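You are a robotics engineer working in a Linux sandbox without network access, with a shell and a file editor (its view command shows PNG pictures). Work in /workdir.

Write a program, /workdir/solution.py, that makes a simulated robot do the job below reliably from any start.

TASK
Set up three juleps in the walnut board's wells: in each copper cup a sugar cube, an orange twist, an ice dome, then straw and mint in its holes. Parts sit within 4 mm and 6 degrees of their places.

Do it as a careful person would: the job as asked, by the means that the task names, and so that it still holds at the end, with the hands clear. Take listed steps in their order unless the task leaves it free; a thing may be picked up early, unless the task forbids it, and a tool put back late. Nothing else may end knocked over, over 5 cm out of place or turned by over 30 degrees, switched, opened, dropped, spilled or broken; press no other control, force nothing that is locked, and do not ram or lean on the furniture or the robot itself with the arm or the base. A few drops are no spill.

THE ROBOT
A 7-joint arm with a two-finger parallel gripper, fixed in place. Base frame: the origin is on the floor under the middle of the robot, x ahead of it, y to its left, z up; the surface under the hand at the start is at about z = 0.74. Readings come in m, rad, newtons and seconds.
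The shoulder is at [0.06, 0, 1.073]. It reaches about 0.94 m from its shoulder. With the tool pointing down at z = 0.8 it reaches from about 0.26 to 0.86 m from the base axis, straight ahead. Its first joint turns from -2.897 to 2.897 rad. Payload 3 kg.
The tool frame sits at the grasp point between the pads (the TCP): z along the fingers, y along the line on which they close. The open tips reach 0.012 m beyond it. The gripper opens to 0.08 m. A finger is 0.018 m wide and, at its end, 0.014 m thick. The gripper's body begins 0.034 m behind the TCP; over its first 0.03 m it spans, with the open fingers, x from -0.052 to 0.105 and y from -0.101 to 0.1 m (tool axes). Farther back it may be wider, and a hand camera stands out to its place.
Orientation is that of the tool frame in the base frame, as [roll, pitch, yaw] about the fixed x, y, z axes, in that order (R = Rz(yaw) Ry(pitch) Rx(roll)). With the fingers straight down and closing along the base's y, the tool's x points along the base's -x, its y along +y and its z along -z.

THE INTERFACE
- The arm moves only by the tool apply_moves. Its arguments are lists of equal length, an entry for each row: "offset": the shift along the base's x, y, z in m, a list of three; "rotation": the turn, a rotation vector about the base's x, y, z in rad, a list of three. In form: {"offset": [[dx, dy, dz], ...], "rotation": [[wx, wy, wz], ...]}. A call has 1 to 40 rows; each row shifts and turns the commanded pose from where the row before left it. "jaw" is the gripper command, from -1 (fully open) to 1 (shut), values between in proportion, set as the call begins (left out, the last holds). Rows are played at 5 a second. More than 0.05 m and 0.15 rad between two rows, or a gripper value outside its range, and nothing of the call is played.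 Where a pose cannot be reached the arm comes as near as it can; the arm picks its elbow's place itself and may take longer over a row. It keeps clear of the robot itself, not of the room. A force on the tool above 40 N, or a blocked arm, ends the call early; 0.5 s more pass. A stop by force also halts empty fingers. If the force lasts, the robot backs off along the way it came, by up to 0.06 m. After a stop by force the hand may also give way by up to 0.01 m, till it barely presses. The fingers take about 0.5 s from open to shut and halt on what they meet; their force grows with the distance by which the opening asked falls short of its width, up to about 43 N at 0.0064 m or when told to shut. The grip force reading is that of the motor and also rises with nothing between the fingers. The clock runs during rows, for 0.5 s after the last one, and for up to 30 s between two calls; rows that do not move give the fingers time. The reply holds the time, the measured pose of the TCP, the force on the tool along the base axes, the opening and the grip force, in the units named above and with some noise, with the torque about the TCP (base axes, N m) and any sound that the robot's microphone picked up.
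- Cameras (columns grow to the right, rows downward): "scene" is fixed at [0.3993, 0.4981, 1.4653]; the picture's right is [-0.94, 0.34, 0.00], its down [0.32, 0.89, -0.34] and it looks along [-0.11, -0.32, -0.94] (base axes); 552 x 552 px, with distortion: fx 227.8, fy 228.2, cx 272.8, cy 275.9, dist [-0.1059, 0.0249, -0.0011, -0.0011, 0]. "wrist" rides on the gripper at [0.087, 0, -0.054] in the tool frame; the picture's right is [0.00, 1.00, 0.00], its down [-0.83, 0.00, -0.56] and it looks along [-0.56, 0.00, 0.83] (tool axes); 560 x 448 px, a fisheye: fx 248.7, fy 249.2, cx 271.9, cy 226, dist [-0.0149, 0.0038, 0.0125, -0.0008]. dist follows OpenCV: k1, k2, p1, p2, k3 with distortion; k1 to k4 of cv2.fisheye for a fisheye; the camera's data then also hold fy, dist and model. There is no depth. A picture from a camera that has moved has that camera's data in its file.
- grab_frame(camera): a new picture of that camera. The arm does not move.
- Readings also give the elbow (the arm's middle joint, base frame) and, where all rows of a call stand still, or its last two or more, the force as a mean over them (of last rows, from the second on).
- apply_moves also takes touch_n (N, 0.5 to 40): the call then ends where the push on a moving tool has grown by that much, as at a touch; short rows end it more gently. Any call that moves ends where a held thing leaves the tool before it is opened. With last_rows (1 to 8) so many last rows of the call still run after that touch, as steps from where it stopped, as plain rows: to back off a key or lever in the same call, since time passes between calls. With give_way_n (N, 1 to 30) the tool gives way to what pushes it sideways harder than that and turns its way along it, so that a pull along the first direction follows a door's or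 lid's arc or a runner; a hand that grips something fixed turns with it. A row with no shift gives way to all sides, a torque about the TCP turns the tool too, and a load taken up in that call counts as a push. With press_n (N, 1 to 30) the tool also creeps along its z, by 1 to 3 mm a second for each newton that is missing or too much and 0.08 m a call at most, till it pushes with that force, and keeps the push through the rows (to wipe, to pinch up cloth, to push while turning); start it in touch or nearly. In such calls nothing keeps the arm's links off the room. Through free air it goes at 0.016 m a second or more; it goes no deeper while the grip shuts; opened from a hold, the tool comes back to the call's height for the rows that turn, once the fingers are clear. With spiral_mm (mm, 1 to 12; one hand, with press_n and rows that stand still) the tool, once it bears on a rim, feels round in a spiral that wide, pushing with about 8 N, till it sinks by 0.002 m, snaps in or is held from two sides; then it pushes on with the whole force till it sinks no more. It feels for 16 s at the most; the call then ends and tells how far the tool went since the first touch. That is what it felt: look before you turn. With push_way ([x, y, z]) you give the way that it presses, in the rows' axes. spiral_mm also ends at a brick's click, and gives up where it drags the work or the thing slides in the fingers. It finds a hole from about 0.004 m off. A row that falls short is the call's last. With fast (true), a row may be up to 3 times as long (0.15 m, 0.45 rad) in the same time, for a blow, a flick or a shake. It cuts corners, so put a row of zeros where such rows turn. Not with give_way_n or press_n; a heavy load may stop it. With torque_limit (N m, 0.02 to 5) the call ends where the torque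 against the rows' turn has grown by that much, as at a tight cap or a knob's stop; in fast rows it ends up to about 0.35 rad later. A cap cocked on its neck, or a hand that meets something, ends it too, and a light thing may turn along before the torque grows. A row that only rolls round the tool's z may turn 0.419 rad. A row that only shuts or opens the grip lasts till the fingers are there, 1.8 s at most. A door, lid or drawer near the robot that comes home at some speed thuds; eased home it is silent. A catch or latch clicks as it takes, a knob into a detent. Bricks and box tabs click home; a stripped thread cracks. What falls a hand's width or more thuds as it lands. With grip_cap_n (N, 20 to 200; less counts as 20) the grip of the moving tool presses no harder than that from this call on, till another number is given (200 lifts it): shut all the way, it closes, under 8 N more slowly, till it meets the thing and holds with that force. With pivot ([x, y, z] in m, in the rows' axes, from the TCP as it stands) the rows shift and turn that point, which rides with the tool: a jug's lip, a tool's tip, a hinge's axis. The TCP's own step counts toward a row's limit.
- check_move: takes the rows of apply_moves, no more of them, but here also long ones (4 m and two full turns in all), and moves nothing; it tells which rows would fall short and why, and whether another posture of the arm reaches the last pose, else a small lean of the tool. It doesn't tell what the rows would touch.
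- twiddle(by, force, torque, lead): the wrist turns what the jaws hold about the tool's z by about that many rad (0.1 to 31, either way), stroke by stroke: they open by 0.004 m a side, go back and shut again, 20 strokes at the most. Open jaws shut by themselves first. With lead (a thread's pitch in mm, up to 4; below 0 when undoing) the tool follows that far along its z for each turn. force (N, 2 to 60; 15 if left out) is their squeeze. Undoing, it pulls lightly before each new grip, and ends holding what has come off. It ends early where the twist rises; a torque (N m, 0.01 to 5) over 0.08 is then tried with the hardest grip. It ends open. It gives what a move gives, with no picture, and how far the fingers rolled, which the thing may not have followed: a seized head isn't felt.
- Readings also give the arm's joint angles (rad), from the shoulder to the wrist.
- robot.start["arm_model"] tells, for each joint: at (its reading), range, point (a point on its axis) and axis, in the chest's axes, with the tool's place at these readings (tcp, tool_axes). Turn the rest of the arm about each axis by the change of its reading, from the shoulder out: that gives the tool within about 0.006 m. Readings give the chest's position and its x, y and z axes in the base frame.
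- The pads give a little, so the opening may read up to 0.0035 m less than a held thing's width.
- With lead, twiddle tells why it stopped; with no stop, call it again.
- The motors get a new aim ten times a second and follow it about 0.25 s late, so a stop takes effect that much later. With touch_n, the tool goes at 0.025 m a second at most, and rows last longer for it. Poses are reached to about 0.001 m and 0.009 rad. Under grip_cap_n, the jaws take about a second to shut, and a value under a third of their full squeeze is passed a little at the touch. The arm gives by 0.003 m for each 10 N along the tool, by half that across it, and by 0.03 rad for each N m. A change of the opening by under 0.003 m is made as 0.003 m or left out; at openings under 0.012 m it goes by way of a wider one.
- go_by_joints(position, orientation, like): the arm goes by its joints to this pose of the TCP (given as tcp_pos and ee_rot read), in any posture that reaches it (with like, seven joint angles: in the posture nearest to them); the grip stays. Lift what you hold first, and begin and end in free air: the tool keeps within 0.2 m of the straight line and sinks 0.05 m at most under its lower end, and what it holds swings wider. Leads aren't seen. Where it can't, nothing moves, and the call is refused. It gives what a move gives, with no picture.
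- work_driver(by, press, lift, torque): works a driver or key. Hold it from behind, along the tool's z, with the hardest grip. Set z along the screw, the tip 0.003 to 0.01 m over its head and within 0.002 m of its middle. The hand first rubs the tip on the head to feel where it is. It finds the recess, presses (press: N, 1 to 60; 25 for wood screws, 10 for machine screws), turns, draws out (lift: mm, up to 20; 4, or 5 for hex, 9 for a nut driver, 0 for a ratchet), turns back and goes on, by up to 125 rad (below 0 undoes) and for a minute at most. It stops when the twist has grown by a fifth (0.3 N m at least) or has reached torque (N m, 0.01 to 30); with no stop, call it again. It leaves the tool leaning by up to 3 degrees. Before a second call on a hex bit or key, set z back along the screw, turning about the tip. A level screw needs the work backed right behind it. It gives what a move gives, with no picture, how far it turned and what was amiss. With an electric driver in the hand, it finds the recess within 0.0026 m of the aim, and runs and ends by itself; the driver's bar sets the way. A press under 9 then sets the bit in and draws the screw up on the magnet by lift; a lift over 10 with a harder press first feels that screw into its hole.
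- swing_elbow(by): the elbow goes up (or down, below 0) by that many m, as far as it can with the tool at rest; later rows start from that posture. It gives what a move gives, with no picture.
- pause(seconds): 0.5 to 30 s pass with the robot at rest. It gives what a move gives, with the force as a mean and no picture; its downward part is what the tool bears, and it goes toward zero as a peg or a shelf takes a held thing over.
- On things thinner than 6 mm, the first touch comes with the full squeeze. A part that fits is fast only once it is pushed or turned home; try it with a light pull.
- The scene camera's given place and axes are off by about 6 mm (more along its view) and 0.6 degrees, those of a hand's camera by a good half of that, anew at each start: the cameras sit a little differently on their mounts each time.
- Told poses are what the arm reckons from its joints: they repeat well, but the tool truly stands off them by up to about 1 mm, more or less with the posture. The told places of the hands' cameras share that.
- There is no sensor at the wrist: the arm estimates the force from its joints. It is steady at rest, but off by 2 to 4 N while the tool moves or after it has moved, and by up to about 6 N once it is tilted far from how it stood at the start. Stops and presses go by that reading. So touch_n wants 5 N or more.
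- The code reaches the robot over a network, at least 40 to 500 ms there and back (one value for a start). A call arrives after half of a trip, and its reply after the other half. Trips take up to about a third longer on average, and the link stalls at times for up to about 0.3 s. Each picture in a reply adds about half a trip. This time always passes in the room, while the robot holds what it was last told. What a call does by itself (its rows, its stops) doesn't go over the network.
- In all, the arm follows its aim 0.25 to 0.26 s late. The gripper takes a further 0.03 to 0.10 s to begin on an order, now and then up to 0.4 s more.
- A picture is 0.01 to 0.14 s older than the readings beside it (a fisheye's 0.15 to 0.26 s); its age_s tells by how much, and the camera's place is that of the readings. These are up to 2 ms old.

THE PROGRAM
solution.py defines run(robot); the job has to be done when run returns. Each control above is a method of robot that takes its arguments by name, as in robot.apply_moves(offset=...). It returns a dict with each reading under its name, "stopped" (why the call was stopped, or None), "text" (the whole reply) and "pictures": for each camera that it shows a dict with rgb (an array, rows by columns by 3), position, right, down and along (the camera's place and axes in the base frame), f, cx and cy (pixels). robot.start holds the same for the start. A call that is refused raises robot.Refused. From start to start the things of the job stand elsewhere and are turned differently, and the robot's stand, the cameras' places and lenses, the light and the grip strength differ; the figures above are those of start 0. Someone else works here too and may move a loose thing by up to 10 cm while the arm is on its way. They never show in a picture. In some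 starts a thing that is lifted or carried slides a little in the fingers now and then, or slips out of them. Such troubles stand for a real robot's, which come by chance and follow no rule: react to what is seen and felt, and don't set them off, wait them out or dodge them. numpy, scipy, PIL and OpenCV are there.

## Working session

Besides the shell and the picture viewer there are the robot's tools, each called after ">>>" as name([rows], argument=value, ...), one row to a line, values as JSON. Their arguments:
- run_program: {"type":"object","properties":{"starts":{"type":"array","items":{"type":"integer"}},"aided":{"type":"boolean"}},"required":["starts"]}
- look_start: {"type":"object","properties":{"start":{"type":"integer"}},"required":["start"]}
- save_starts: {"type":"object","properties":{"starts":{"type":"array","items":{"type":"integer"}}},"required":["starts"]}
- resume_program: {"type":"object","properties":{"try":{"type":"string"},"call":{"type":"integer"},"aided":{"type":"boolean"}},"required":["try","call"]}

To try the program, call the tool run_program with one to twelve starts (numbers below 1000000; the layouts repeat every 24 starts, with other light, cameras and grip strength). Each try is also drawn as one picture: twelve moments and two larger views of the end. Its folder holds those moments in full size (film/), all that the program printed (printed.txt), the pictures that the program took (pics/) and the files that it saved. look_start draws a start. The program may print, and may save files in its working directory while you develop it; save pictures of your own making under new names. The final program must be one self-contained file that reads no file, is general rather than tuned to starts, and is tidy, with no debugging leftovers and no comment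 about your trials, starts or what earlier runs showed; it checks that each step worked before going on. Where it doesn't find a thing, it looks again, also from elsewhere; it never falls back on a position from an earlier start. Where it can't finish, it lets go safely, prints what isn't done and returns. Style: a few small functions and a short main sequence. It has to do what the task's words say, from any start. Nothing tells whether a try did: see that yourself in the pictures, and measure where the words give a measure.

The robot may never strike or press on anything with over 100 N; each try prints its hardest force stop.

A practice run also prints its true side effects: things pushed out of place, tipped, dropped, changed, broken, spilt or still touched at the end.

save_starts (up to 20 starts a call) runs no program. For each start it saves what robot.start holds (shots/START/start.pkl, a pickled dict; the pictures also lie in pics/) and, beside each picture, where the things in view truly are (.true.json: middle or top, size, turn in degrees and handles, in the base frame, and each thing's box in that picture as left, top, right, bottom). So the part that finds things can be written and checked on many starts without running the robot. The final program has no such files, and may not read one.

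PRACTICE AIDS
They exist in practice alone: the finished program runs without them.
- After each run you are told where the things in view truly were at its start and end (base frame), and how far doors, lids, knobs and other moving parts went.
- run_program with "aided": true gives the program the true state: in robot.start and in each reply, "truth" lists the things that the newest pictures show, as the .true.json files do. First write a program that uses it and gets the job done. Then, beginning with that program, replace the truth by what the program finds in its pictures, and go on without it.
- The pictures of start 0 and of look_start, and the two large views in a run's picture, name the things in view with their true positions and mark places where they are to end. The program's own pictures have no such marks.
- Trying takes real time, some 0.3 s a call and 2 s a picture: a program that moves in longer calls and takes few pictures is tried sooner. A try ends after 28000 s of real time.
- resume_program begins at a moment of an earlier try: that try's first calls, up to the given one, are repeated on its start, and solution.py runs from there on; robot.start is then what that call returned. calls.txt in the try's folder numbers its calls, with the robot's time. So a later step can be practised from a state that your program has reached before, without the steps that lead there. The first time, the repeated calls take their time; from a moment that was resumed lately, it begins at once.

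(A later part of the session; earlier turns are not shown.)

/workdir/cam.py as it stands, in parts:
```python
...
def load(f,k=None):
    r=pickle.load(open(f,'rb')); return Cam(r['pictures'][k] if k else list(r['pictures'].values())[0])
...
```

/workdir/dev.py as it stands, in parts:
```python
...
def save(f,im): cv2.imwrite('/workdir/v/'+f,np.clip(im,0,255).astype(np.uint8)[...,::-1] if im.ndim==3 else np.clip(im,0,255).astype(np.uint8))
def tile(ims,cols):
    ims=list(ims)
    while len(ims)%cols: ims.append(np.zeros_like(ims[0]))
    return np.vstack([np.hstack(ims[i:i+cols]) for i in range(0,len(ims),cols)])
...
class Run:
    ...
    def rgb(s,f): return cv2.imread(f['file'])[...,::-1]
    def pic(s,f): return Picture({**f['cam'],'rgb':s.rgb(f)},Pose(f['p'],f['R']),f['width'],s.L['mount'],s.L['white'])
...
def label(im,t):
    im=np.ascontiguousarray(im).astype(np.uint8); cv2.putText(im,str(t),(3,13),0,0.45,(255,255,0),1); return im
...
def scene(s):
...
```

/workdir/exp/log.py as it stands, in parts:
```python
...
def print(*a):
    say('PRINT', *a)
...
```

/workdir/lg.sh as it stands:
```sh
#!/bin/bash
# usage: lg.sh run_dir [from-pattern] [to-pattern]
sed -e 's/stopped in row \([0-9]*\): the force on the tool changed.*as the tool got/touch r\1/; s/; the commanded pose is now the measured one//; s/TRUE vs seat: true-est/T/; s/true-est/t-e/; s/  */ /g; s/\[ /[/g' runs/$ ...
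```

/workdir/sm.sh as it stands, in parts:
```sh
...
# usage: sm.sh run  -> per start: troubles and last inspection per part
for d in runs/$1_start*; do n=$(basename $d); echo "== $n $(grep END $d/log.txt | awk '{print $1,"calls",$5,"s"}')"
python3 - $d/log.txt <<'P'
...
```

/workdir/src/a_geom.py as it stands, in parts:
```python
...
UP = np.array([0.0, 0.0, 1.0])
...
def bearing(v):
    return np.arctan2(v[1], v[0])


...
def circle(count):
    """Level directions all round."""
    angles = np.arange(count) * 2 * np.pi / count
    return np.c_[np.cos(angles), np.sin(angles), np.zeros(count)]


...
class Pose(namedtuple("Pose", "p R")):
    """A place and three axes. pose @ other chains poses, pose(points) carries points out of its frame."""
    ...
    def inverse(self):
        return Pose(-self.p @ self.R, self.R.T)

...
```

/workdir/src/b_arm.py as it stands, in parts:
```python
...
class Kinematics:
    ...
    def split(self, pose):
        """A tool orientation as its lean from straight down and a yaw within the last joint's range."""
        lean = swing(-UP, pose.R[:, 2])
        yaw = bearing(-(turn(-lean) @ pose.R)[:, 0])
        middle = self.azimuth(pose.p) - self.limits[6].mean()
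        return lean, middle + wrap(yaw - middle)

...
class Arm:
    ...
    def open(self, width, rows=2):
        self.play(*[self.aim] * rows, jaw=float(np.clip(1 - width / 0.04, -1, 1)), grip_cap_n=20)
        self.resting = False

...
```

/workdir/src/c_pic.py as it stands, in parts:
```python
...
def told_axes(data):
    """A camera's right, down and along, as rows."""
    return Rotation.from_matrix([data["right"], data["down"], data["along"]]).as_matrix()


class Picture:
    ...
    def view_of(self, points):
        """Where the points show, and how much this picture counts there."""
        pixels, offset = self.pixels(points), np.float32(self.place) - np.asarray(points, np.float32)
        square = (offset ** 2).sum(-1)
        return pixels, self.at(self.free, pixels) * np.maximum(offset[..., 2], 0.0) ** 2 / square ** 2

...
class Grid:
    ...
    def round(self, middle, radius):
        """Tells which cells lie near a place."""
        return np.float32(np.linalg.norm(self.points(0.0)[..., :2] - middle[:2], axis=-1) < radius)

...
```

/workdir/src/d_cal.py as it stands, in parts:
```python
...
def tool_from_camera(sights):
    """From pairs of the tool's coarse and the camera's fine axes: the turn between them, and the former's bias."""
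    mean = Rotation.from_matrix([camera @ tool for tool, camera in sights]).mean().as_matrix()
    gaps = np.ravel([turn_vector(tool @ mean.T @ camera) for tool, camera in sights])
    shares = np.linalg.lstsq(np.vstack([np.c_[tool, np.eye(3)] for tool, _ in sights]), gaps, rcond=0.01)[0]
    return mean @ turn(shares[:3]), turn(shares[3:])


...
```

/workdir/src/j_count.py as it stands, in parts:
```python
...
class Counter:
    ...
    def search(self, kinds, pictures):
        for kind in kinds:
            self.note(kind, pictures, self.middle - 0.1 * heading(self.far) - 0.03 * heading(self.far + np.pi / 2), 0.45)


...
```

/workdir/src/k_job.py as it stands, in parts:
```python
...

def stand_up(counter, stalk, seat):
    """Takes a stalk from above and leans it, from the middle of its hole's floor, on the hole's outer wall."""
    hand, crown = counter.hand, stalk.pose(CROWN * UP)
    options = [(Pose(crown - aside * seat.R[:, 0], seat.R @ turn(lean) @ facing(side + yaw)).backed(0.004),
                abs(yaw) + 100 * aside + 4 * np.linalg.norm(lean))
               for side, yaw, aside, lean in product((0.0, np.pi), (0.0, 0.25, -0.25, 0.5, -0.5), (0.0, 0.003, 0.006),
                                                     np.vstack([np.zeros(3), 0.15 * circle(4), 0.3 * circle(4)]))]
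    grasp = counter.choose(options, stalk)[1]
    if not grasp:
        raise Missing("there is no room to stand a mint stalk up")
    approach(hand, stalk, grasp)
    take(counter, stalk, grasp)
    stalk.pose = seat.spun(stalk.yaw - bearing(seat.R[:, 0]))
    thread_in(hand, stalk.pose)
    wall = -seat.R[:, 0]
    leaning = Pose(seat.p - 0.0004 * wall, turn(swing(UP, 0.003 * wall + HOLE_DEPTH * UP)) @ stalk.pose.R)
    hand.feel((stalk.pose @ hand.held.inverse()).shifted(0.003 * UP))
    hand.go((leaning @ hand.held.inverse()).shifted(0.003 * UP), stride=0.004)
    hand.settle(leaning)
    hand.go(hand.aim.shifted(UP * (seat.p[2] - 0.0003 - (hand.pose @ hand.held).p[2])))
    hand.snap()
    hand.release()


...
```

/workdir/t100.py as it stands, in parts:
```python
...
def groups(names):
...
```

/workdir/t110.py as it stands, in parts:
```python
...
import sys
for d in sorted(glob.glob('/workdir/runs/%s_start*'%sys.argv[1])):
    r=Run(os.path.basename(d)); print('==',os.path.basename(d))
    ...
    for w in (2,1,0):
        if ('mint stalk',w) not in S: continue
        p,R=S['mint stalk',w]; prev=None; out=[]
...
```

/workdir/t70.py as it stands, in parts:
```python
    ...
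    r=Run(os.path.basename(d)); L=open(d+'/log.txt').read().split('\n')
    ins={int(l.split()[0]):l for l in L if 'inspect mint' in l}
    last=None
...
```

```bash
cd /workdir; cat > t111.py <<'E'
from dev import *
import sys,re
for d in sorted(glob.glob('/workdir/runs/%s_start*'%sys.argv[1])):
    r=Run(os.path.basename(d)); print('==',os.path.basename(d))
    S=r.L['seats']; lines=[l for l in open(d+'/log.txt') if 'inspect mint' in l]
    for i,f in enumerate(r.F):
        if f['tag']!='stand_up' or f['load']!='mint stalk': continue
        p,R=S[f['step']]
        tool=Pose(f['p'],told_axes(f['cam']).T@tool_from_camera(r.L['sights'])[0])
        h=Pose(p,R).inverse()@tool@Pose(*f['held'])
        ts=[t for t in f['truth'] if 'mint' in t['name'] and np.linalg.norm(np.array(t['centre'])-p-0.062*UP)<0.012]
        nxt=next((l for l in lines if int(l.split()[0])>f['call']),'')
        m=re.search(r'tilt (\d+) \| seen (foot.*mid.*?\]).*(tilt \S+)',nxt)
        print(f['step'][1],'foot',h.p*1e3,'lean',np.degrees(h.R[:2,2]),'tool yaw %.0f lean'%np.degrees(bearing(R.T@-tool.R[:,0])),np.degrees((R.T@-tool.R[:,2])[:2]).round(0),'T',ts[0]['tilt'] if ts else '-','=>',m and ' '.join(re.sub(r'\s+',' ',x) for x in m.groups()))
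E
python3 t111.py 051 | sed -e 's/  */ /g; s/\[ /[/g' | cut -c1-170
```

```text
== 051_start112
2 foot [0.15 0.43 -0.27] lean [-2.77 -0. ] tool yaw -0 lean [3. 5.] T 2 => 4 foot [2.4 0.7 -0.5] mid [-2. 0.7 -0.7] tilt 4.1
2 foot [0.46 -0.23 0.03] lean [-2.93 -0.12] tool yaw 0 lean [2. -1.] T 2 => 4 foot [2.4 0.6 -0.5] mid [-2.2 0.2 -0.7] tilt 4.2
2 foot [0.72 0.4 -0.23] lean [-3.02 -0.22] tool yaw -0 lean [1. 0.] T 2 => 4 foot [2.5 0.9 -0.5] mid [-1.7 0.7 -0.6] tilt 3.9
1 foot [0.28 0.16 0.4 ] lean [-2.99 -0.03] tool yaw 14 lean [-6. 4.] T - => 4 foot [3.9 2.9 -0.6] mid [-2. -3.5 -1.2] tilt 8.0
1 foot [-0.04 0.47 -0.22] lean [-3.05 0.11] tool yaw -1 lean [4. 5.] T - => 4 foot [-0. 1. -0.6] mid [-3. 2. -0.7] tilt 2.9
1 foot [0.13 0.13 -0.36] lean [-3.04 -0.05] tool yaw -0 lean [1. -0.] T - => 4 foot [3. 0.4 -0.6] mid [-3.3 0.6 -1. ] tilt 5.8
1 foot [0.27 0.56 0.3 ] lean [-2.94 0.05] tool yaw -0 lean [4. -0.] T - => 4 foot [3.5 1.3 -0.6] mid [-2.8 1.2 -1. ] tilt 5.8
1 foot [0.13 0.29 -0.09] lean [-2.76 -0.1 ] tool yaw -0 lean [4. -1.] T - => 4 foot [2.1 0.5 -0.6] mid [-1.3 0.7 -0.7] tilt 3.2
0 foot [0.12 -0.21 0.13] lean [-3.33 0.01] tool yaw 14 lean [-7. 5.] T 2 => 2 foot [1.7 2. -1.1] mid [-1.5 1.5 -1.2] tilt 3.0
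== 051_start113
2 foot [0.37 -0.03 -0.22] lean [-3.14 0.09] tool yaw 0 lean [3. 5.] T 2 => 4 foot [1.1 -0.7 -0.2] mid [-2.6 -0.5 -0.3] tilt 3.4
2 foot [0.92 -0.09 0.22] lean [-2.75 -0.15] tool yaw -0 lean [1. -1.] T 3 => 5 foot [3.4 -0.9 -0.2] mid [-2.6 -0.9 -0.5] tilt 5.5
2 foot [-0.14 -0.1 0.04] lean [-2.69 -0.17] tool yaw 0 lean [3. -0.] T 2 => 4 foot [2.1 -0.4 -0.2] mid [-1.7 -3. -0.4] tilt 4.3
2 foot [0.07 0.52 -0.27] lean [-2.99 -0.04] tool yaw 0 lean [1. 2.] T 3 => 4 foot [2.2 -0. -0.2] mid [-2.1 -0.3 -0.4] tilt 4.0
1 foot [0.47 -0.23 0.34] lean [-2.88 -0.02] tool yaw -0 lean [-6. 4.] T 2 => 7 foot [3.8 1.2 -0.3] mid [-2. -2. -0.6] tilt 6.2
1 foot [0.72 -0.01 -0.11] lean [-3.28 -0.11] tool yaw 0 lean [4. 2.] T 2 => 6 foot [4.2 1.1 -0.3] mid [-1.4 0.2 -0.5] tilt 5.3
== 051_start114
2 foot [0.98 -0.19 0.35] lean [-3.26 0.26] tool yaw 14 lean [-6. 6.] T 1 => 6 foot [3.3 0.1 -0.1] mid [-3.2 -0.6 -0.5] tilt 6.0
2 foot [0.55 0.37 -0.08] lean [-2.98 -0.36] tool yaw -0 lean [3. -0.] T 3 => 6 foot [3.5 1. -0.1] mid [-3. 0.1 -0.5] tilt 6.1
2 foot [-0.2 -0.09 -0.02] lean [-2.84 -0.17] tool yaw 0 lean [3. 1.] T 2 => 6 foot [3.6 -0.3 -0.1] mid [-3. -0.8 -0.5] tilt 6.1
2 foot [0.37 -0.38 0.04] lean [-2.66 -0.15] tool yaw 0 lean [3. -0.] T 2 => 5 foot [3.1 -1.5 -0.1] mid [-3.4 -1.5 -0.5] tilt 5.9
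2 foot [0.63 0.34 0.07] lean [-3.02 0.03] tool yaw -0 lean [3. -0.] T 2 => 8 foot [3.5 3. -0.1] mid [-2.6 -3.2 -0.7] tilt 8.0
2 foot [0.19 0.08 -0.24] lean [-3.28 0.3 ] tool yaw -0 lean [3. 6.] T 3 => 6 foot [2.9 0.2 -0.1] mid [-3.6 0.3 -0.5] tilt 6.0
2 foot [0.68 -0.24 -0.09] lean [-3.18 0.12] tool yaw -0 lean [2. 0.] T 3 => 6 foot [2.8 -0.3 -0.1] mid [-3.5 -0.7 -0.4] tilt 5.8
2 foot [0.44 -0.33 0.06] lean [-3.19 0.05] tool yaw -0 lean [3. 1.] T 3 => 6 foot [3.3 -0.3 -0.1] mid [-3.1 -0.7 -0.5] tilt 5.9
2 foot [0.73 0.25 -0.02] lean [-2.88 -0.07] tool yaw 0 lean [3. 0.] T 3 => 6 foot [2.1 1.3 -0.1] mid [-4.2 0.4 -0.5] tilt 5.9
2 foot [-0.1 -0.19 0.06] lean [-2.82 -0.03] tool yaw -0 lean [3. 1.] T 2 => 6 foot [2.8 0.5 -0.1] mid [-3.5 -0.2 -0.4] tilt 5.8
2 foot [0.34 -0.18 -0.45] lean [-2.89 0.03] tool yaw -0 lean [3. 0.] T 3 => 6 foot [2.8 0.9 -0.1] mid [-3.5 0.2 -0.4] tilt 5.8
2 foot [0.28 -0.1 -0.28] lean [-2.56 0.1 ] tool yaw 0 lean [4. 1.] T 2 => 6 foot [2.8 -0.8 -0.1] mid [-3.6 -0.7 -0.5] tilt 5.9
2 foot [0.24 -0.58 -0.02] lean [-3.03 -0.19] tool yaw 0 lean [3. -1.] T 3 => 7 foot [-1.6 3.3 -0. ] mid [4.1 -2.2 -0.5] tilt 7.3
1 foot [0.18 -0.47 -0.16] lean [-2.93 0.32] tool yaw 14 lean [-7. 5.] T 2 => 8 foot [2. 3.5 -0. ] mid [-4.1 -2.5 -0.6] tilt 7.9
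1 foot [1.24 0.09 -0.24] lean [-2.67 0.12] tool yaw 0 lean [5. 5.] T 1 => 6 foot [3. 1.2 -0. ] mid [-3.5 0.6 -0.4] tilt 6.0
1 foot [0.28 -0.38 -0.25] lean [-3.19 -0.05] tool yaw -0 lean [4. 1.] T 2 => 4 foot [2.4 0.5 -0. ] mid [-2.8 0.3 -0.3] tilt 4.8
1 foot [0.59 0.39 0.02] lean [-2.82 -0.04] tool yaw -0 lean [3. 0.] T 1 => 4 foot [1.6 0.6 -0. ] mid [-3.1 0.4 -0.2] tilt 4.4
1 foot [0.53 0.1 -0.13] lean [-3.33 -0.02] tool yaw -0 lean [2. 0.] T 2 => 4 foot [2.7 1.1 -0. ] mid [-2.4 0.8 -0.3] tilt 4.7
0 foot [0.21 -0.09 -0.04] lean [-3.04 0.2 ] tool yaw -180 lean [-9. 5.] T - => 4 foot [3.7 0.3 0.1] mid [-1.8 0.4 -0.2] tilt 5.0
== 051_start115
2 foot [0.7 -0.31 -0.24] lean [-2.79 -0.29] tool yaw -0 lean [4. 4.] T 2 => 2 foot [-0.8 -0.9 -0. ] mid [-3.2 -0.7 -0.1] tilt 2.2
1 foot [0.91 0.44 -0.21] lean [-2.6 0.06] tool yaw 0 lean [-6. -4.] T 2 => 8 foot [1.8 -3.8 0.1] mid [-4.2 2.2 -0.5] tilt 7.8
1 foot [0.82 -0.13 0.41] lean [-2.96 -0.01] tool yaw 1 lean [5. -4.] T 1 => 8 foot [1.5 -3.9 0.1] mid [-4.2 2.4 -0.5] tilt 7.9
1 foot [0.06 -0.35 0.03] lean [-3.46 -0.1 ] tool yaw 0 lean [4. -4.] T 2 => 8 foot [1.8 -3.6 0.1] mid [-4.2 2.4 -0.5] tilt 7.8
1 foot [0.46 0.2 -0.16] lean [-3.18 -0.12] tool yaw 1 lean [4. -4.] T 2 => 8 foot [1.7 -3.5 0.1] mid [-4.2 2.6 -0.5] tilt 7.9
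1 foot [0.05 0.46 0.18] lean [-3.11 -0.05] tool yaw 1 lean [4. -5.] T 2 => 6 foot [-2.2 -3.1 0.1] mid [-3.9 3.1 -0.3] tilt 6.0
1 foot [0.63 -0.08 0.28] lean [-2.94 0.22] tool yaw 1 lean [0. -4.] T 2 => 8 foot [1.2 -3.6 0.1] mid [-4.3 2.9 -0.5] tilt 7.9
1 foot [-0.1 0.07 0.06] lean [-3.01 -0.22] tool yaw 1 lean [4. -5.] T 2 => 8 foot [1.6 -3.7 0.1] mid [-4.2 2.8 -0.5] tilt 8.0
1 foot [0.21 -0.2 0.87] lean [-2.87 -0.08] tool yaw 1 lean [5. -5.] T 1 => 7 foot [-3. -2.2 0.1] mid [2.9 3.1 -0.4] tilt 7.3
1 foot [-0.27 -0.11 0.09] lean [-2.78 -0.09] tool yaw -0 lean [-6. -4.] T 2 => 8 foot [1.6 -2.8 0.1] mid [-3.7 3.6 -0.5] tilt 7.7
1 foot [0.63 -0.14 -0.21] lean [-2.97 0.15] tool yaw 0 lean [4. -4.] T 2 => 8 foot [0.7 -3.1 0.1] mid [-4.4 3.6 -0.5] tilt 7.8
1 foot [-0.02 0.21 -0.01] lean [-3. 0.18] tool yaw 0 lean [4. -4.] T 2 => 6 foot [-2.3 -2.7 0.1] mid [-4. 3.7 -0.3] tilt 6.1
1 foot [-0.15 -0.17 0.44] lean [-2.71 0.22] tool yaw 0 lean [1. -4.] T 2 => 7 foot [-1.5 -1.8 0.6] mid [4.1 3.8 0. ] tilt 7.4
0 foot [0.79 0.31 -0.01] lean [-3.31 0.11] tool yaw -15 lean [-7. -4.] T 2 => 8 foot [3.2 -2.3 0.6] mid [-2.8 3.6 -0. ] tilt 7.8
0 foot [0.15 0.37 0.44] lean [-2.91 -0.18] tool yaw 1 lean [5. -5.] T 1 => 6 foot [-0.9 -2.2 0.6] mid [-2.7 4. 0.2] tilt 5.9
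0 foot [2.56 0.17 -0.05] lean [-3.03 -0.26] tool yaw 0 lean [1. -6.] T 1 => 6 foot [2.7 -0.3 0.6] mid [-3.5 0.2 0.2] tilt 5.7
0 foot [-0.02 -0.03 -0.3 ] lean [-3.02 -0.18] tool yaw 0 lean [4. -1.] T 2 => 6 foot [2.5 0.9 0.6] mid [-3.2 -2. 0.2] tilt 6.0
0 foot [0.74 1.24 -0.05] lean [-2.94 -0.17] tool yaw 0 lean [4. 2.] T 2 => 8 foot [3.8 4. 0.6] mid [-2.5 -1.6 -0. ] tilt 7.8
0 foot [0.43 0.63 0.01] lean [-2.67 0.07] tool yaw -0 lean [5. 5.] T 1 => 8 foot [3.7 3.3 0.6] mid [-2.6 -2.2 -0. ] tilt 7.7
0 foot [0.49 -0.14 -0.15] lean [-3.15 -0.32] tool yaw -1 lean [4. 4.] T 1 => 3 foot [-0.1 -1. 0.6] mid [-2.7 -1.4 0.5] tilt 2.4
0 foot [0.3 -0.68 0.26] lean [-2.98 -0.2 ] tool yaw 0 lean [1. -1.] T 2 => 6 foot [2.6 0.6 0.6] mid [-3.5 -2.5 0.2] tilt 6.3
0 foot [0.33 -0.1 -0.22] lean [-3.19 0.1 ] tool yaw -0 lean [4. 3.] T 2 => 8 foot [2.5 4.4 0.6] mid [-3.3 -1.9 -0. ] tilt 7.9
0 foot [0.24 -0.45 0.21] lean [-2.82 0.03] tool yaw -0 lean [5. 5.] T 1 => 8 foot [3.3 3.6 0.6] mid [-2.5 -2.8 -0. ] tilt 7.9
0 foot [0.3 0.46 -0.29] lean [-2.99 0.12] tool yaw -0 lean [5. 5.] T 1 => 2 foot [-0.5 0.2 0.6] mid [-2.9 0.6 0.5] tilt 2.2
0 foot [-0.01 0.13 0.16] lean [-3.01 -0.08] tool yaw -0 lean [0. -1.] T 2 => None
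== 051_start116
2 foot [0.68 0.43 -0.33] lean [-3. 0.03] tool yaw 0 lean [-7. 5.] T 2 => 5 foot [1.9 1.4 0.1] mid [-3.5 1.1 -0.1] tilt 4.9
2 foot [0.47 -0.14 0.1 ] lean [-3.16 -0.24] tool yaw -0 lean [2. -0.] T 3 => 4 foot [1.8 -0.1 0.1] mid [-2.7 -0.4 -0. ] tilt 4.1
1 foot [0.6 0.27 -0.15] lean [-3.17 -0.34] tool yaw -15 lean [-8. -5.] T 2 => 3 foot [0.2 -0.2 0.1] mid [-3.8 -0. -0. ] tilt 3.7
1 foot [0.66 0.66 0.27] lean [-2.83 -0.02] tool yaw -0 lean [2. -2.] T 1 => 6 foot [-1. 2.5 0.1] mid [-3.9 -3.7 -0.3] tilt 6.3
1 foot [0.44 0.18 -0.14] lean [-3.05 -0.48] tool yaw -0 lean [2. 4.] T 2 => 8 foot [1.5 2.2 0.1] mid [-4.3 -4. -0.5] tilt 7.8
1 foot [0.37 0.05 -0.29] lean [-3.11 -0.09] tool yaw -0 lean [4. 5.] T 2 => 4 foot [0.8 0.3 0.1] mid [-3.9 -0. -0.1] tilt 4.3
1 foot [-0.01 -0.14 0.45] lean [-2.93 -0.17] tool yaw -0 lean [2. -1.] T 2 => 6 foot [2.4 -0.4 0.1] mid [-4. -0.8 -0.2] tilt 5.9
1 foot [0.02 0.65 0.19] lean [-2.97 -0.08] tool yaw -0 lean [4. 1.] T 2 => 3 foot [0.6 0.4 0.1] mid [-3. 0.2 -0. ] tilt 3.3
0 foot [0.16 0.29 -0.32] lean [-2.85 0.08] tool yaw -15 lean [-7. -5.] T - => 3 foot [-0.1 -0.2 0.1] mid [-4.6 3.1 -0.2] tilt 5.1
0 foot [0.49 -0.1 0.34] lean [-3.31 0.02] tool yaw -0 lean [3. -1.] T - => 3 foot [0.7 1.1 0.1] mid [-4.4 1.3 -0.2] tilt 4.7
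0 foot [0.7 -0.58 0.07] lean [-3.2 0.1] tool yaw -0 lean [2. -0.] T - => 3 foot [2. 0.6 0.1] mid [-4.2 0.4 -0.3] tilt 5.7
0 foot [0.1 -0.31 0.05] lean [-3.32 0.06] tool yaw -0 lean [3. 0.] T - => 3 foot [-0.1 2.1 0.1] mid [-4.1 1.2 -0.1] tilt 3.7
0 foot [0.41 -0.09 -0.06] lean [-3.29 0.08] tool yaw 0 lean [1. 0.] T - => 3 foot [1.2 1.2 0.1] mid [-4.2 0.7 -0.2] tilt 5.0
0 foot [-0.15 -0.1 -0.11] lean [-3.2 -0.22] tool yaw -0 lean [3. -0.] T - => 3 foot [-0.3 0.6 0.1] mid [-4.2 -0. -0.1] tilt 3.6
0 foot [0.02 0.07 -0.02] lean [-3.22 -0.15] tool yaw -0 lean [1. 0.] T - => 3 foot [0.9 0.8 0.1] mid [-4.1 0.5 -0.1] tilt 4.6
0 foot [0.79 0.01 -0.22] lean [-2.96 -0.22] tool yaw 0 lean [2. -0.] T - => 3 foot [2.2 0.2 0.1] mid [-4.2 0.1 -0.3] tilt 5.9
0 foot [0.05 0.29 -0.17] lean [-3. -0.11] tool yaw -0 lean [3. 1.] T - => 3 foot [-0.3 0.8 0.1] mid [-3.1 0.3 -0. ] tilt 2.7
== 051_start118
2 foot [0.44 0.07 -0.04] lean [-3.07 -0.05] tool yaw -0 lean [3. 5.] T 2 => 5 foot [1.9 0.1 -0.3] mid [-3.7 0.7 -0.6] tilt 5.2
0 foot [0.66 0.33 0.87] lean [-3.11 0.06] tool yaw -1 lean [12. 6.] T 1 => 2 foot [-0.6 1.2 -0.5] mid [-3.1 1.3 -0.6] tilt 2.3
== 051_start119
2 foot [0.09 0.45 -0.23] lean [-3.12 -0.07] tool yaw 179 lean [-16. -6.] T - => 83 foot [3.5 -1.6 -0.9] mid [-2.6 -1.1 -1.2] tilt 5.6
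== 051_start131
2 foot [0.22 0.5 -0.5 ] lean [-3.06 -0.14] tool yaw -0 lean [-7. -6.] T - => 88 foot [0.5 -0.4 -0.9] mid [-1.8 -0.1 -0.9] tilt 2.1
1 foot [0.21 0.06 -0.43] lean [-3.11 -0.07] tool yaw -0 lean [-6. -5.] T 1 => 2 foot [0.3 0.1 -0.8] mid [-2.2 -0.3 -0.9] tilt 2.3
```

```bash
cd /workdir; ls start0 start0/pics shots | head -40; ls shots/0/pics 2>/dev/null; python3 - <<'E'
import json,glob
f=sorted(glob.glob('/workdir/shots/*/pics/*scene.true.json'))[0]; d=json.load(open(f)); print(f, type(d)); 
print(d.keys() if isinstance(d,dict) else len(d))
L=d if isinstance(d,list) else d.get('things')
for t in L: 
    if 'mint' in t['name'] or 'board' in t['name'] or 'place' in str(t): print(t)
E
```

```text
shots:
0
1
10
11
12
13
14
15
16
17
18
19
2
20
21
22
23
3
4
5
6
7
8
9

start0:
pics

start0/pics:
000_scene.json
000_scene.png
000_wrist.json
000_wrist.png
000_scene.json
000_scene.png
000_scene.true.json
000_wrist.json
000_wrist.png
000_wrist.true.json
/workdir/shots/0/pics/000_scene.true.json <class 'dict'>
dict_keys(['time_s', 'things'])
{'name': 'walnut serving board', 'centre': [0.359, 0.505, 0.751], 'size': [0.27, 0.095, 0.022], 'yaw': -45.0, 'tilt': 0, 'foot_top_z': [0.74, 0.762], 'box': [240, 322, 337, 393]}
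{'name': 'mint stalk', 'centre': [0.386, 0.177, 0.749], 'size': [0.033, 0.031, 0.124], 'yaw': 53.0, 'tilt': 83, 'foot_top_z': [0.726, 0.772], 'box': [229, 256, 264, 270]}
{'name': 'mint stalk', 'centre': [0.751, 0.5, 0.749], 'size': [0.033, 0.031, 0.124], 'yaw': -64.0, 'tilt': 83, 'foot_top_z': [0.726, 0.772], 'box': [145, 382, 180, 417]}
```

View /workdir/start0/pics/000_scene.png

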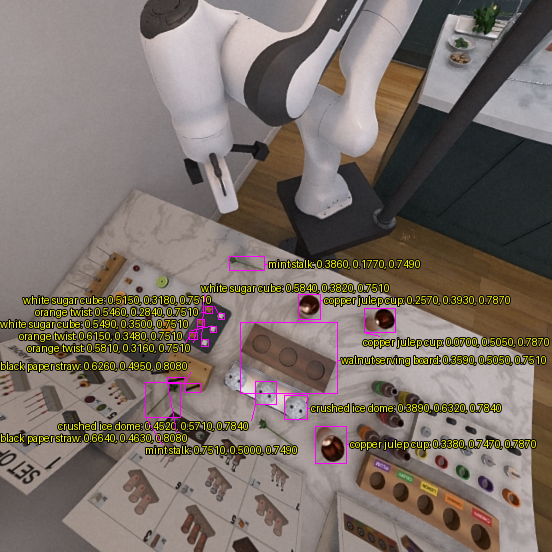

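```bash
cd /workdir; grep -n -A14 "^def hung" src/*.py; ./lg.sh 051_start115 | awk '$1>=1440 && $1<=1560' | grep -v "CALL swing" | cut -c1-200
```

```text
src/e_find.py:139:def hung(kind, pose, foot, upper, quality):
src/e_find.py-140-    """A part turned from a pose, no more than it takes to have its axis run from foot through upper."""
src/e_find.py-141-    part = Part(kind, foot, quality=quality)
src/e_find.py-142-    part.pose = Pose(foot, turn(swing(pose.R[:, 2], upper - foot)) @ pose.R)
src/e_find.py-143-    return part
src/e_find.py-144-
src/e_find.py-145-
src/e_find.py-146-def fit_dome(pictures, middle, yaw):
src/e_find.py-147-    ways, side = np.tile(circle(20), (2, 1)), np.repeat([-1.0, 1.0], 20)
src/e_find.py-148-    slope = np.outer(0.45 * side * ways[:, 0], UP)
src/e_find.py-149-
src/e_find.py-150-    def outline(f):
src/e_find.py-151-        points = np.outer(side * HOLE_OFFSET, [1, 0, 0]) + (ways - slope) * f[4]
src/e_find.py-152-        return points @ turn(f[3] * UP).T + f[:3], ways @ turn(f[3] * UP).T
src/e_find.py-153-
1446  inspect mint stalk 1 T [4.1 -2.5 -0.2] yaw -1 tilt 8 | seen foot [1.8 -3.8 0.1] mid [-4.2 2.2 -0.5] yaw 0.1 tilt 7.8 q 1.00
1446  choose [479.1 254.3 880.7] 0.0 [0. 0. 4.]
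1456  held stand_up/thread_in/measure_load off [-1.2 -0.4 -0.2] tilt 0/0 yaw -1 w 29.3 f 18.2 level [1.1 0. ]
1456  fit_held q 1.00 moved [-2.9 0.7 -0.3] t-e [-0.8 -0.1 -0. ] yaw -1 tilt 0
1460  held stand_up/thread_in off [-0. 0.7 0.3] tilt 3/0 yaw -1 w 29.3 f 19.3 level [3.4 -2.7]
1461  settle [-0.1 0.4]
1464  held stand_up/thread_in/feel_in off [-0.3 0.6 0.1] tilt 3/0 yaw -1 w 29.3 f 19.0 level [3.4 -2.7]
1469  settle [0.5 0.1]
1472  held stand_up off [-0.3 0. -0.4] tilt 1/3 yaw -1 w 29.3 f 18.7 level [0.6 51.2]
1484  inspect mint stalk 1 T [4.1 -2.5 -0.2] yaw -0 tilt 8 | seen foot [1.5 -3.9 0.1] mid [-4.2 2.4 -0.5] yaw 0.1 tilt 7.9 q 1.00
1484  choose [479.1 254.1 880.7] 0.0 [0. 0. 4.]
1494  held stand_up/thread_in/measure_load off [-0.6 0.7 0.2] tilt 1/0 yaw -1 w 29.3 f 18.5 level [4.5 -5.1]
1494  fit_held q 1.00 moved [-2.4 2.3 -0.1] t-e [-0.4 -0.5 -0.2] yaw -1 tilt 1
1498  held stand_up/thread_in off [-0.5 0.1 0.7] tilt 2/0 yaw -1 w 29.3 f 19.0 level [-2.9 -2.1]
1499  settle [-0.3 -0.2]
1502  held stand_up/thread_in/feel_in off [0.2 0.1 0.2] tilt 2/0 yaw -1 w 29.3 f 18.5 level [-2.9 -2.1]
1512  settle [-0.3 -0.3]
1515  held stand_up off [-0.6 0.4 0.2] tilt 2/3 yaw -0 w 29.3 f 18.6 level [0.8 60.9]
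1529  inspect mint stalk 1 T [4.1 -2.5 -0.2] yaw -0 tilt 8 | seen foot [1.8 -3.6 0.1] mid [-4.2 2.4 -0.5] yaw 0.1 tilt 7.8 q 1.00
1529  choose [479.1 254.2 880.7] 0.0 [-0. 0. 4.]
1539  held stand_up/thread_in/measure_load off [-0.6 -0.7 0.5] tilt 0/0 yaw -1 w 29.5 f 17.6 level [-0.8 5.7]
1539  fit_held q 1.00 moved [-2.3 1.3 -0.2] t-e [-0.2 0.6 -0.6] yaw -1 tilt 0
1543  held stand_up/thread_in off [0.5 -0.7 0.2] tilt 2/0 yaw -0 w 29.5 f 17.7 level [-4. 2.9]
1544  settle [-0.1 -0.2]
1547  held stand_up/thread_in/feel_in off [0.2 0. -0. ] tilt 2/0 yaw -0 w 29.5 f 17.0 level [-4. 2.9]
1550  settle [0. -0.2]
1553  held stand_up off [0.1 -0.2 0.1] tilt 2/3 yaw -1 w 29.5 f 17.5 level [-0.7 55.9]
```

```bash
cd /workdir; cat > t112.py <<'E'
from dev import *
r=Run('051_start115')
fs=[f for f in r.F if f['step']==('mint stalk',1) and 'stand_up' in f['tag']][5:10]
ims=[]
for f in fs:
    p=r.pic(f); im=r.rgb(f).copy()
    if f['held']:
        pose=Pose(f['p'],f['R'])@Pose(*f['held'])
        px,_=p.view_of(pose(np.outer(np.linspace(0,0.11,12),UP)))
        for q in px: cv2.circle(im,(int(round(q[0])),int(round(q[1]))),1,(255,0,0),-1)
    ims.append(label(im[60:400,130:430],'%d %s'%(f['call'],f['tag'][9:])))
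save('a.png',cv2.resize(tile(ims,5),None,fx=1.2,fy=1.2))
E
python3 t112.py
```

```text
(no output)
```

View /workdir/v/a.png

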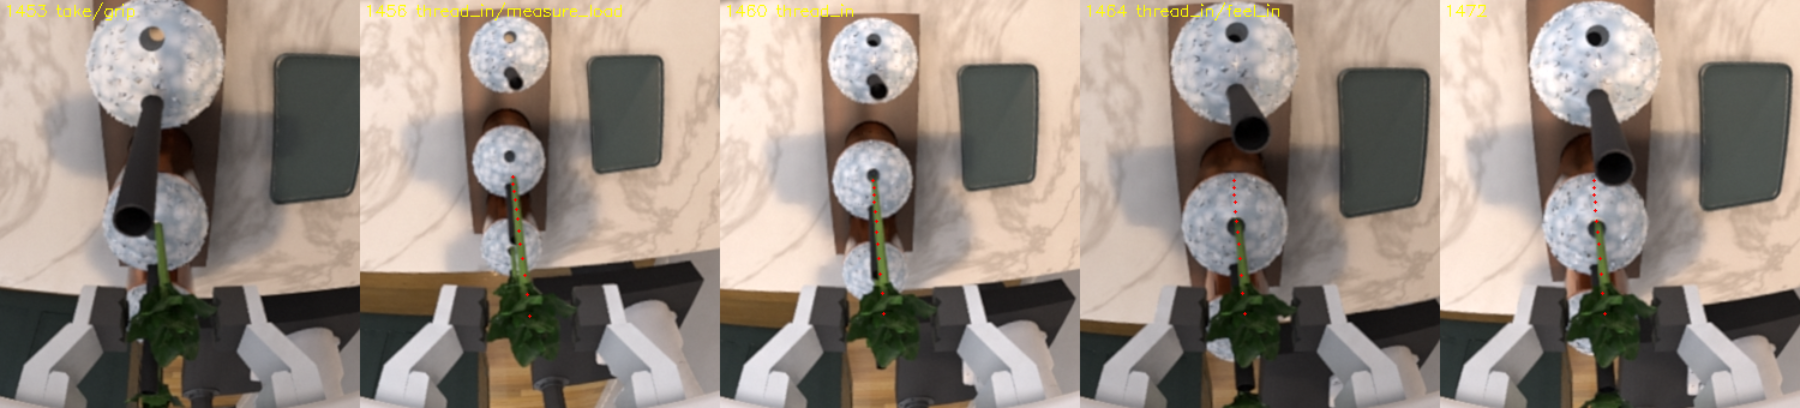

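```bash
cd /workdir; cat > t112.py <<'E'
from dev import *
r=Run('051_start115')
fs=[f for f in r.F if f['step']==('mint stalk',1) and f['tag']=='stand_up/thread_in/measure_load'][:5]
r2=Run('051_start114')
fs=[(r,f) for f in fs]+[(r2,f) for f in r2.F if f['step']==('mint stalk',2) and f['tag']=='stand_up/thread_in/measure_load'][:5]
ims=[]
for r,f in fs:
    p=r.pic(f); im=r.rgb(f).copy()
    pose=Pose(f['p'],f['R'])@Pose(*f['held'])
    px,_=p.view_of(pose(np.outer(np.linspace(0,0.1,11),UP)))
    c=px[2].round().astype(int); x0,y0=c[0]-30,c[1]-35
    im=cv2.resize(im[y0:y0+110,x0:x0+60],None,fx=5,fy=5,interpolation=cv2.INTER_CUBIC)
    for q in px: cv2.circle(im,(int(round((q[0]-x0+.5)*5)),int(round((q[1]-y0+.5)*5))),2,(255,0,0),-1)
    ims.append(label(im,'%d'%(f['call'])))
save('a.png',tile(ims,5))
E
python3 t112.py
```

```text
(no output)
```

View /workdir/v/a.png

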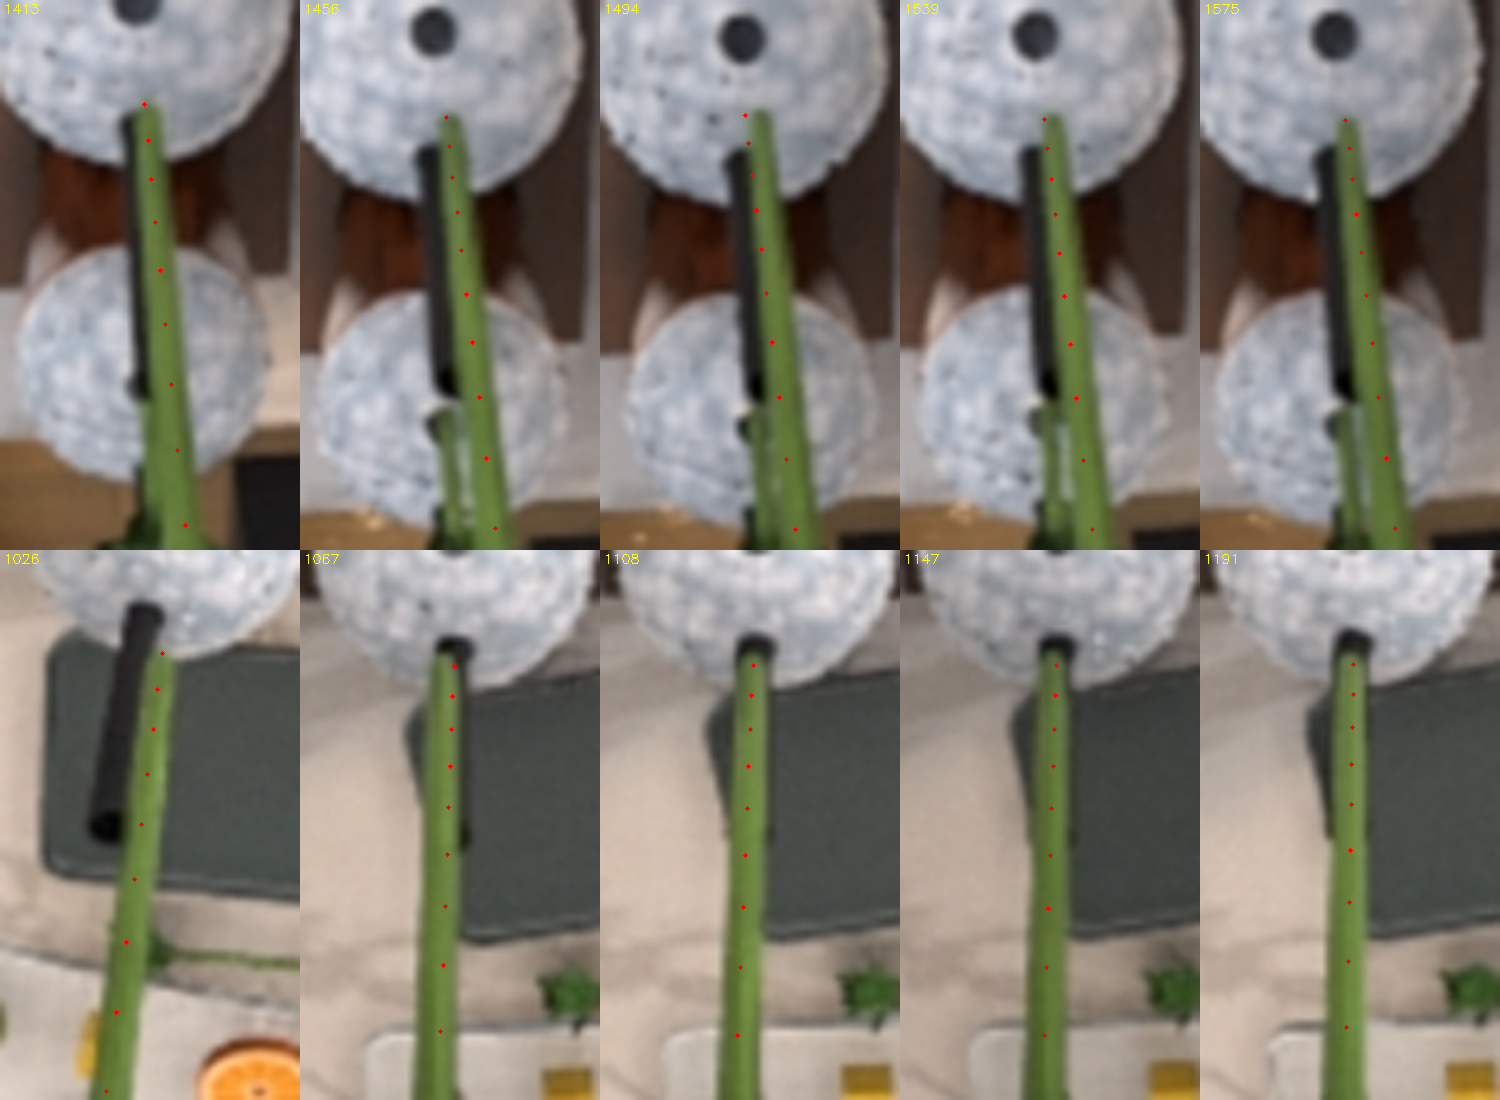

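```bash
cd /workdir; cat > t113.py <<'E'
from dev import *
import sys,re
for d in sorted(glob.glob('/workdir/runs/%s_start*'%sys.argv[1])):
    r=Run(os.path.basename(d)); C=r.L['calls']; print('==',os.path.basename(d))
    for i,c in enumerate(C):
        if c['tag'].endswith('take') and C[i-1]['tag']!=c['tag'] and 'grip' not in C[i-1]['tag']:
            f=[f for f in r.F if f['call']<=i][-1]
            if f['step'][0]!='orange twist': continue
            ts=[t for t in f['truth'] if 'twist' in t['name']]
            t=min(ts,key=lambda t:np.linalg.norm(np.array(t['centre'])-c['tcp_pos']))
            R=Rotation.from_euler('xyz',c['ee_rot']).as_matrix()
            print(i,f['step'][1],np.array(c['tcp_pos'])*1e3,'lean %.2f'%np.arccos(-R[2,2]),'twist-tcp',(np.array(t['centre'])-c['tcp_pos'])@R*1e3,'tilt',t['tilt'],'F',np.array(c['contact_force']),(c['stopped'] or '')[:30])
E
python3 t113.py 051 | sed -e 's/  */ /g; s/\[ /[/g'
```

```text
== 051_start112
413 2 [443.8 96.2 757.9] lean 0.00 twist-tcp [0.6 0.56 6.9 ] tilt 0 F [-2. -1.3 1. ] 
451 1 [483. 72.4 760.4] lean 0.00 twist-tcp [2.19 -1. 9.4 ] tilt 0 F [-0.8 -1.4 2.6] stopped in row 2: the force on
466 1 [403.3 123.2 760.2] lean 0.01 twist-tcp [-1.23 2.03 9.18] tilt 0 F [-2.2 -1. 4.9] stopped in row 2: the force on
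479 1 [403.6 122.1 759.9] lean 0.01 twist-tcp [0.57 -1.06 8.9 ] tilt 0 F [-1.1 -2.2 3. ] stopped in row 2: the force on
513 0 [481.6 69.3 761.8] lean 0.20 twist-tcp [-0.92 0.97 10.83] tilt 0 F [-1.4 -0.2 2.9] stopped in row 1: the force on
526 0 [482.4 72.6 759.9] lean 0.00 twist-tcp [2.01 -1.71 8.91] tilt 0 F [-1.6 -0.6 2.4] stopped in row 2: the force on
== 051_start113
517 2 [526.1 -127.7 757.4] lean 0.00 twist-tcp [-1.4 -0.96 6.4 ] tilt 0 F [-0.7 0.1 0.5] 
550 1 [479. -121.6 759.5] lean 0.00 twist-tcp [-2.32 0.51 8.51] tilt 0 F [0.4 0.3 0.2] stopped in row 2: the force on
587 0 [572.1 -132.8 760.3] lean 0.00 twist-tcp [-2.22 -1.13 9.29] tilt 0 F [-1.2 0.8 2.2] stopped in row 2: the force on
602 0 [571.1 -133.6 760.4] lean 0.00 twist-tcp [1.37 0.12 9.4 ] tilt 0 F [-0.7 1.1 2.3] stopped in row 2: the force on
618 0 [571.3 -131.9 760.1] lean 0.01 twist-tcp [-3.1 -0.35 9.1 ] tilt 0 F [-0.1 0.7 1.7] stopped in row 2: the force on
635 0 [571.4 -133.3 760.3] lean 0.00 twist-tcp [1.72 0.36 9.3 ] tilt 0 F [-1.1 0.8 1.9] stopped in row 2: the force on
650 0 [571.8 -133.3 760.2] lean 0.00 twist-tcp [-1.73 -0.81 9.19] tilt 0 F [-0.1 -0.3 1.7] stopped in row 2: the force on
663 0 [570.5 -135.2 760.1] lean 0.00 twist-tcp [-0.2 -0.47 9.1 ] tilt 0 F [-0.6 1.6 1.4] stopped in row 2: the force on
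679 0 [571.4 -132. 760.2] lean 0.00 twist-tcp [-2.97 -0.38 9.21] tilt 0 F [-1.2 0.9 0.2] stopped in row 2: the force on
692 0 [570.4 -134.4 760. ] lean 0.01 twist-tcp [0.58 -0.54 9. ] tilt 0 F [-0.1 1.2 2.4] stopped in row 2: the force on
== 051_start114
471 2 [605.8 -107.9 757.2] lean 0.00 twist-tcp [-1.29 0.98 6.2 ] tilt 0 F [-2.5 -0.5 0.3] 
504 1 [559.2 -114. 760.3] lean 0.00 twist-tcp [1.07 -0.75 9.3 ] tilt 0 F [-0.6 0. 0.4] stopped in row 2: the force on
520 1 [561. -115.1 760.3] lean 0.00 twist-tcp [0.17 -1.01 9.3 ] tilt 0 F [0.2 -2. 2.6] stopped in row 2: the force on
533 1 [652.9 -100.5 760. ] lean 0.00 twist-tcp [-1.51 -0.29 9. ] tilt 0 F [-1.9 0.9 -0.5] stopped in row 2: the force on
567 0 [559.6 -113.6 760.2] lean 0.00 twist-tcp [-2.42 0.28 9.2 ] tilt 0 F [-0.6 -1.7 2.5] stopped in row 2: the force on
580 0 [558.5 -114.9 760.1] lean 0.00 twist-tcp [1.11 -1.51 9.1 ] tilt 0 F [-0.8 -2. 1. ] stopped in row 2: the force on
593 0 [559.5 -114. 760.1] lean 0.00 twist-tcp [2.03 -0.34 9.1 ] tilt 0 F [-0.7 -0.4 1.1] stopped in row 2: the force on
== 051_start115
685 2 [437.2 80.3 759.8] lean 0.01 twist-tcp [-1.31 -1.15 8.8 ] tilt 0 F [-0.3 1.5 2.1] stopped in row 2: the force on
721 2 [426.8 -107. 758.7] lean 0.83 twist-tcp [125.72 48.49 147.69] tilt 0 F [-0.4 -1.4 0. ] 
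820 1 [523.7 90.5 757.1] lean 0.01 twist-tcp [-1.35 -0.92 6.11] tilt 0 F [0.3 2.2 2.1] 
856 0 [482.3 87.5 757. ] lean 0.00 twist-tcp [-2.42 -0.65 6.01] tilt 0 F [-0.1 1.5 1.5] 
== 051_start116
496 2 [494.9 523.2 756.7] lean 0.01 twist-tcp [-0.99 -1.27 5.71] tilt 0 F [-1.8 0.2 2.2] 
529 1 [497.1 476. 756.8] lean 0.00 twist-tcp [-1.94 -0.93 5.8 ] tilt 0 F [-0.5 0.4 0.9] 
565 0 [492.3 568.6 760.7] lean 0.01 twist-tcp [-1.74 0.05 9.7 ] tilt 0 F [-2. 0. 2.2] stopped in row 2: the force on
583 0 [493.1 568.9 760.8] lean 0.00 twist-tcp [0.92 0.04 9.8 ] tilt 0 F [-1.4 -0.8 2.1] stopped in row 2: the force on
599 0 [492.3 570.2 760.8] lean 0.00 twist-tcp [-1.47 -1.49 9.8 ] tilt 0 F [-1.3 -0.3 2.8] stopped in row 2: the force on
615 0 [493.3 567.7 760.6] lean 0.00 twist-tcp [0.9 -1.14 9.6 ] tilt 0 F [-1.1 -1.1 1.3] stopped in row 2: the force on
631 0 [493.8 569.6 760.7] lean 0.01 twist-tcp [-0.07 -0.67 9.7 ] tilt 0 F [-0.6 0.2 2.3] stopped in row 2: the force on
647 0 [491.9 568.3 760.6] lean 0.01 twist-tcp [2.19 -0.29 9.6 ] tilt 0 F [-0.3 -0.9 1.9] stopped in row 2: the force on
663 0 [493.6 570.3 760.5] lean 0.01 twist-tcp [-0.19 -1.41 9.49] tilt 0 F [-1. 0.3 3.1] stopped in row 2: the force on
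680 0 [493. 569.9 760.8] lean 0.00 twist-tcp [1.04 0.09 9.8 ] tilt 0 F [-0.7 0.2 2.2] stopped in row 2: the force on
== 051_start118
811 2 [622.5 -180.9 757. ] lean 0.00 twist-tcp [-1.1 0.51 6. ] tilt 0 F [-0.9 0.3 0.4] 
846 1 [576.1 -178.7 760.1] lean 0.01 twist-tcp [2.26 -0.09 9.11] tilt 0 F [-1.4 -1.3 1. ] stopped in row 2: the force on
880 0 [669.9 -181.5 760.2] lean 0.00 twist-tcp [1.5 0.02 9.2 ] tilt 0 F [-2. 0.8 1.4] stopped in row 2: the force on
896 0 [671.3 -180. 759.7] lean 0.00 twist-tcp [-2.86 -1.61 8.7 ] tilt 0 F [-1.3 -1. 1.5] stopped in row 2: the force on
== 051_start119
1483 2 [598.6 -155.2 759. ] lean 0.30 twist-tcp [-3.23 -0.04 9.36] tilt 0 F [-0.4 1.1 3.8] 
== 051_start131
401 2 [567.5 395.2 757.5] lean 0.01 twist-tcp [2.56 0.51 6.52] tilt 0 F [-1. 0.7 1.6] 
437 2 [458. 256.3 757.9] lean 0.83 twist-tcp [-89.85 32.18 -88.19] tilt 0 F [1.1 1.1 3.3] 
472 2 [458.7 256.5 758.6] lean 0.83 twist-tcp [-90.28 32.26 -86.91] tilt 0 F [-0.1 0.9 1.7] 
516 1 [535.6 360.5 759.5] lean 0.00 twist-tcp [0.61 -0.02 8.5 ] tilt 0 F [-0.3 0.5 2.7] stopped in row 1: the force on
553 0 [599.6 426.8 759.2] lean 0.00 twist-tcp [-1.84 1.54 8.2 ] tilt 0 F [-2.3 -1.8 5. ] 
```

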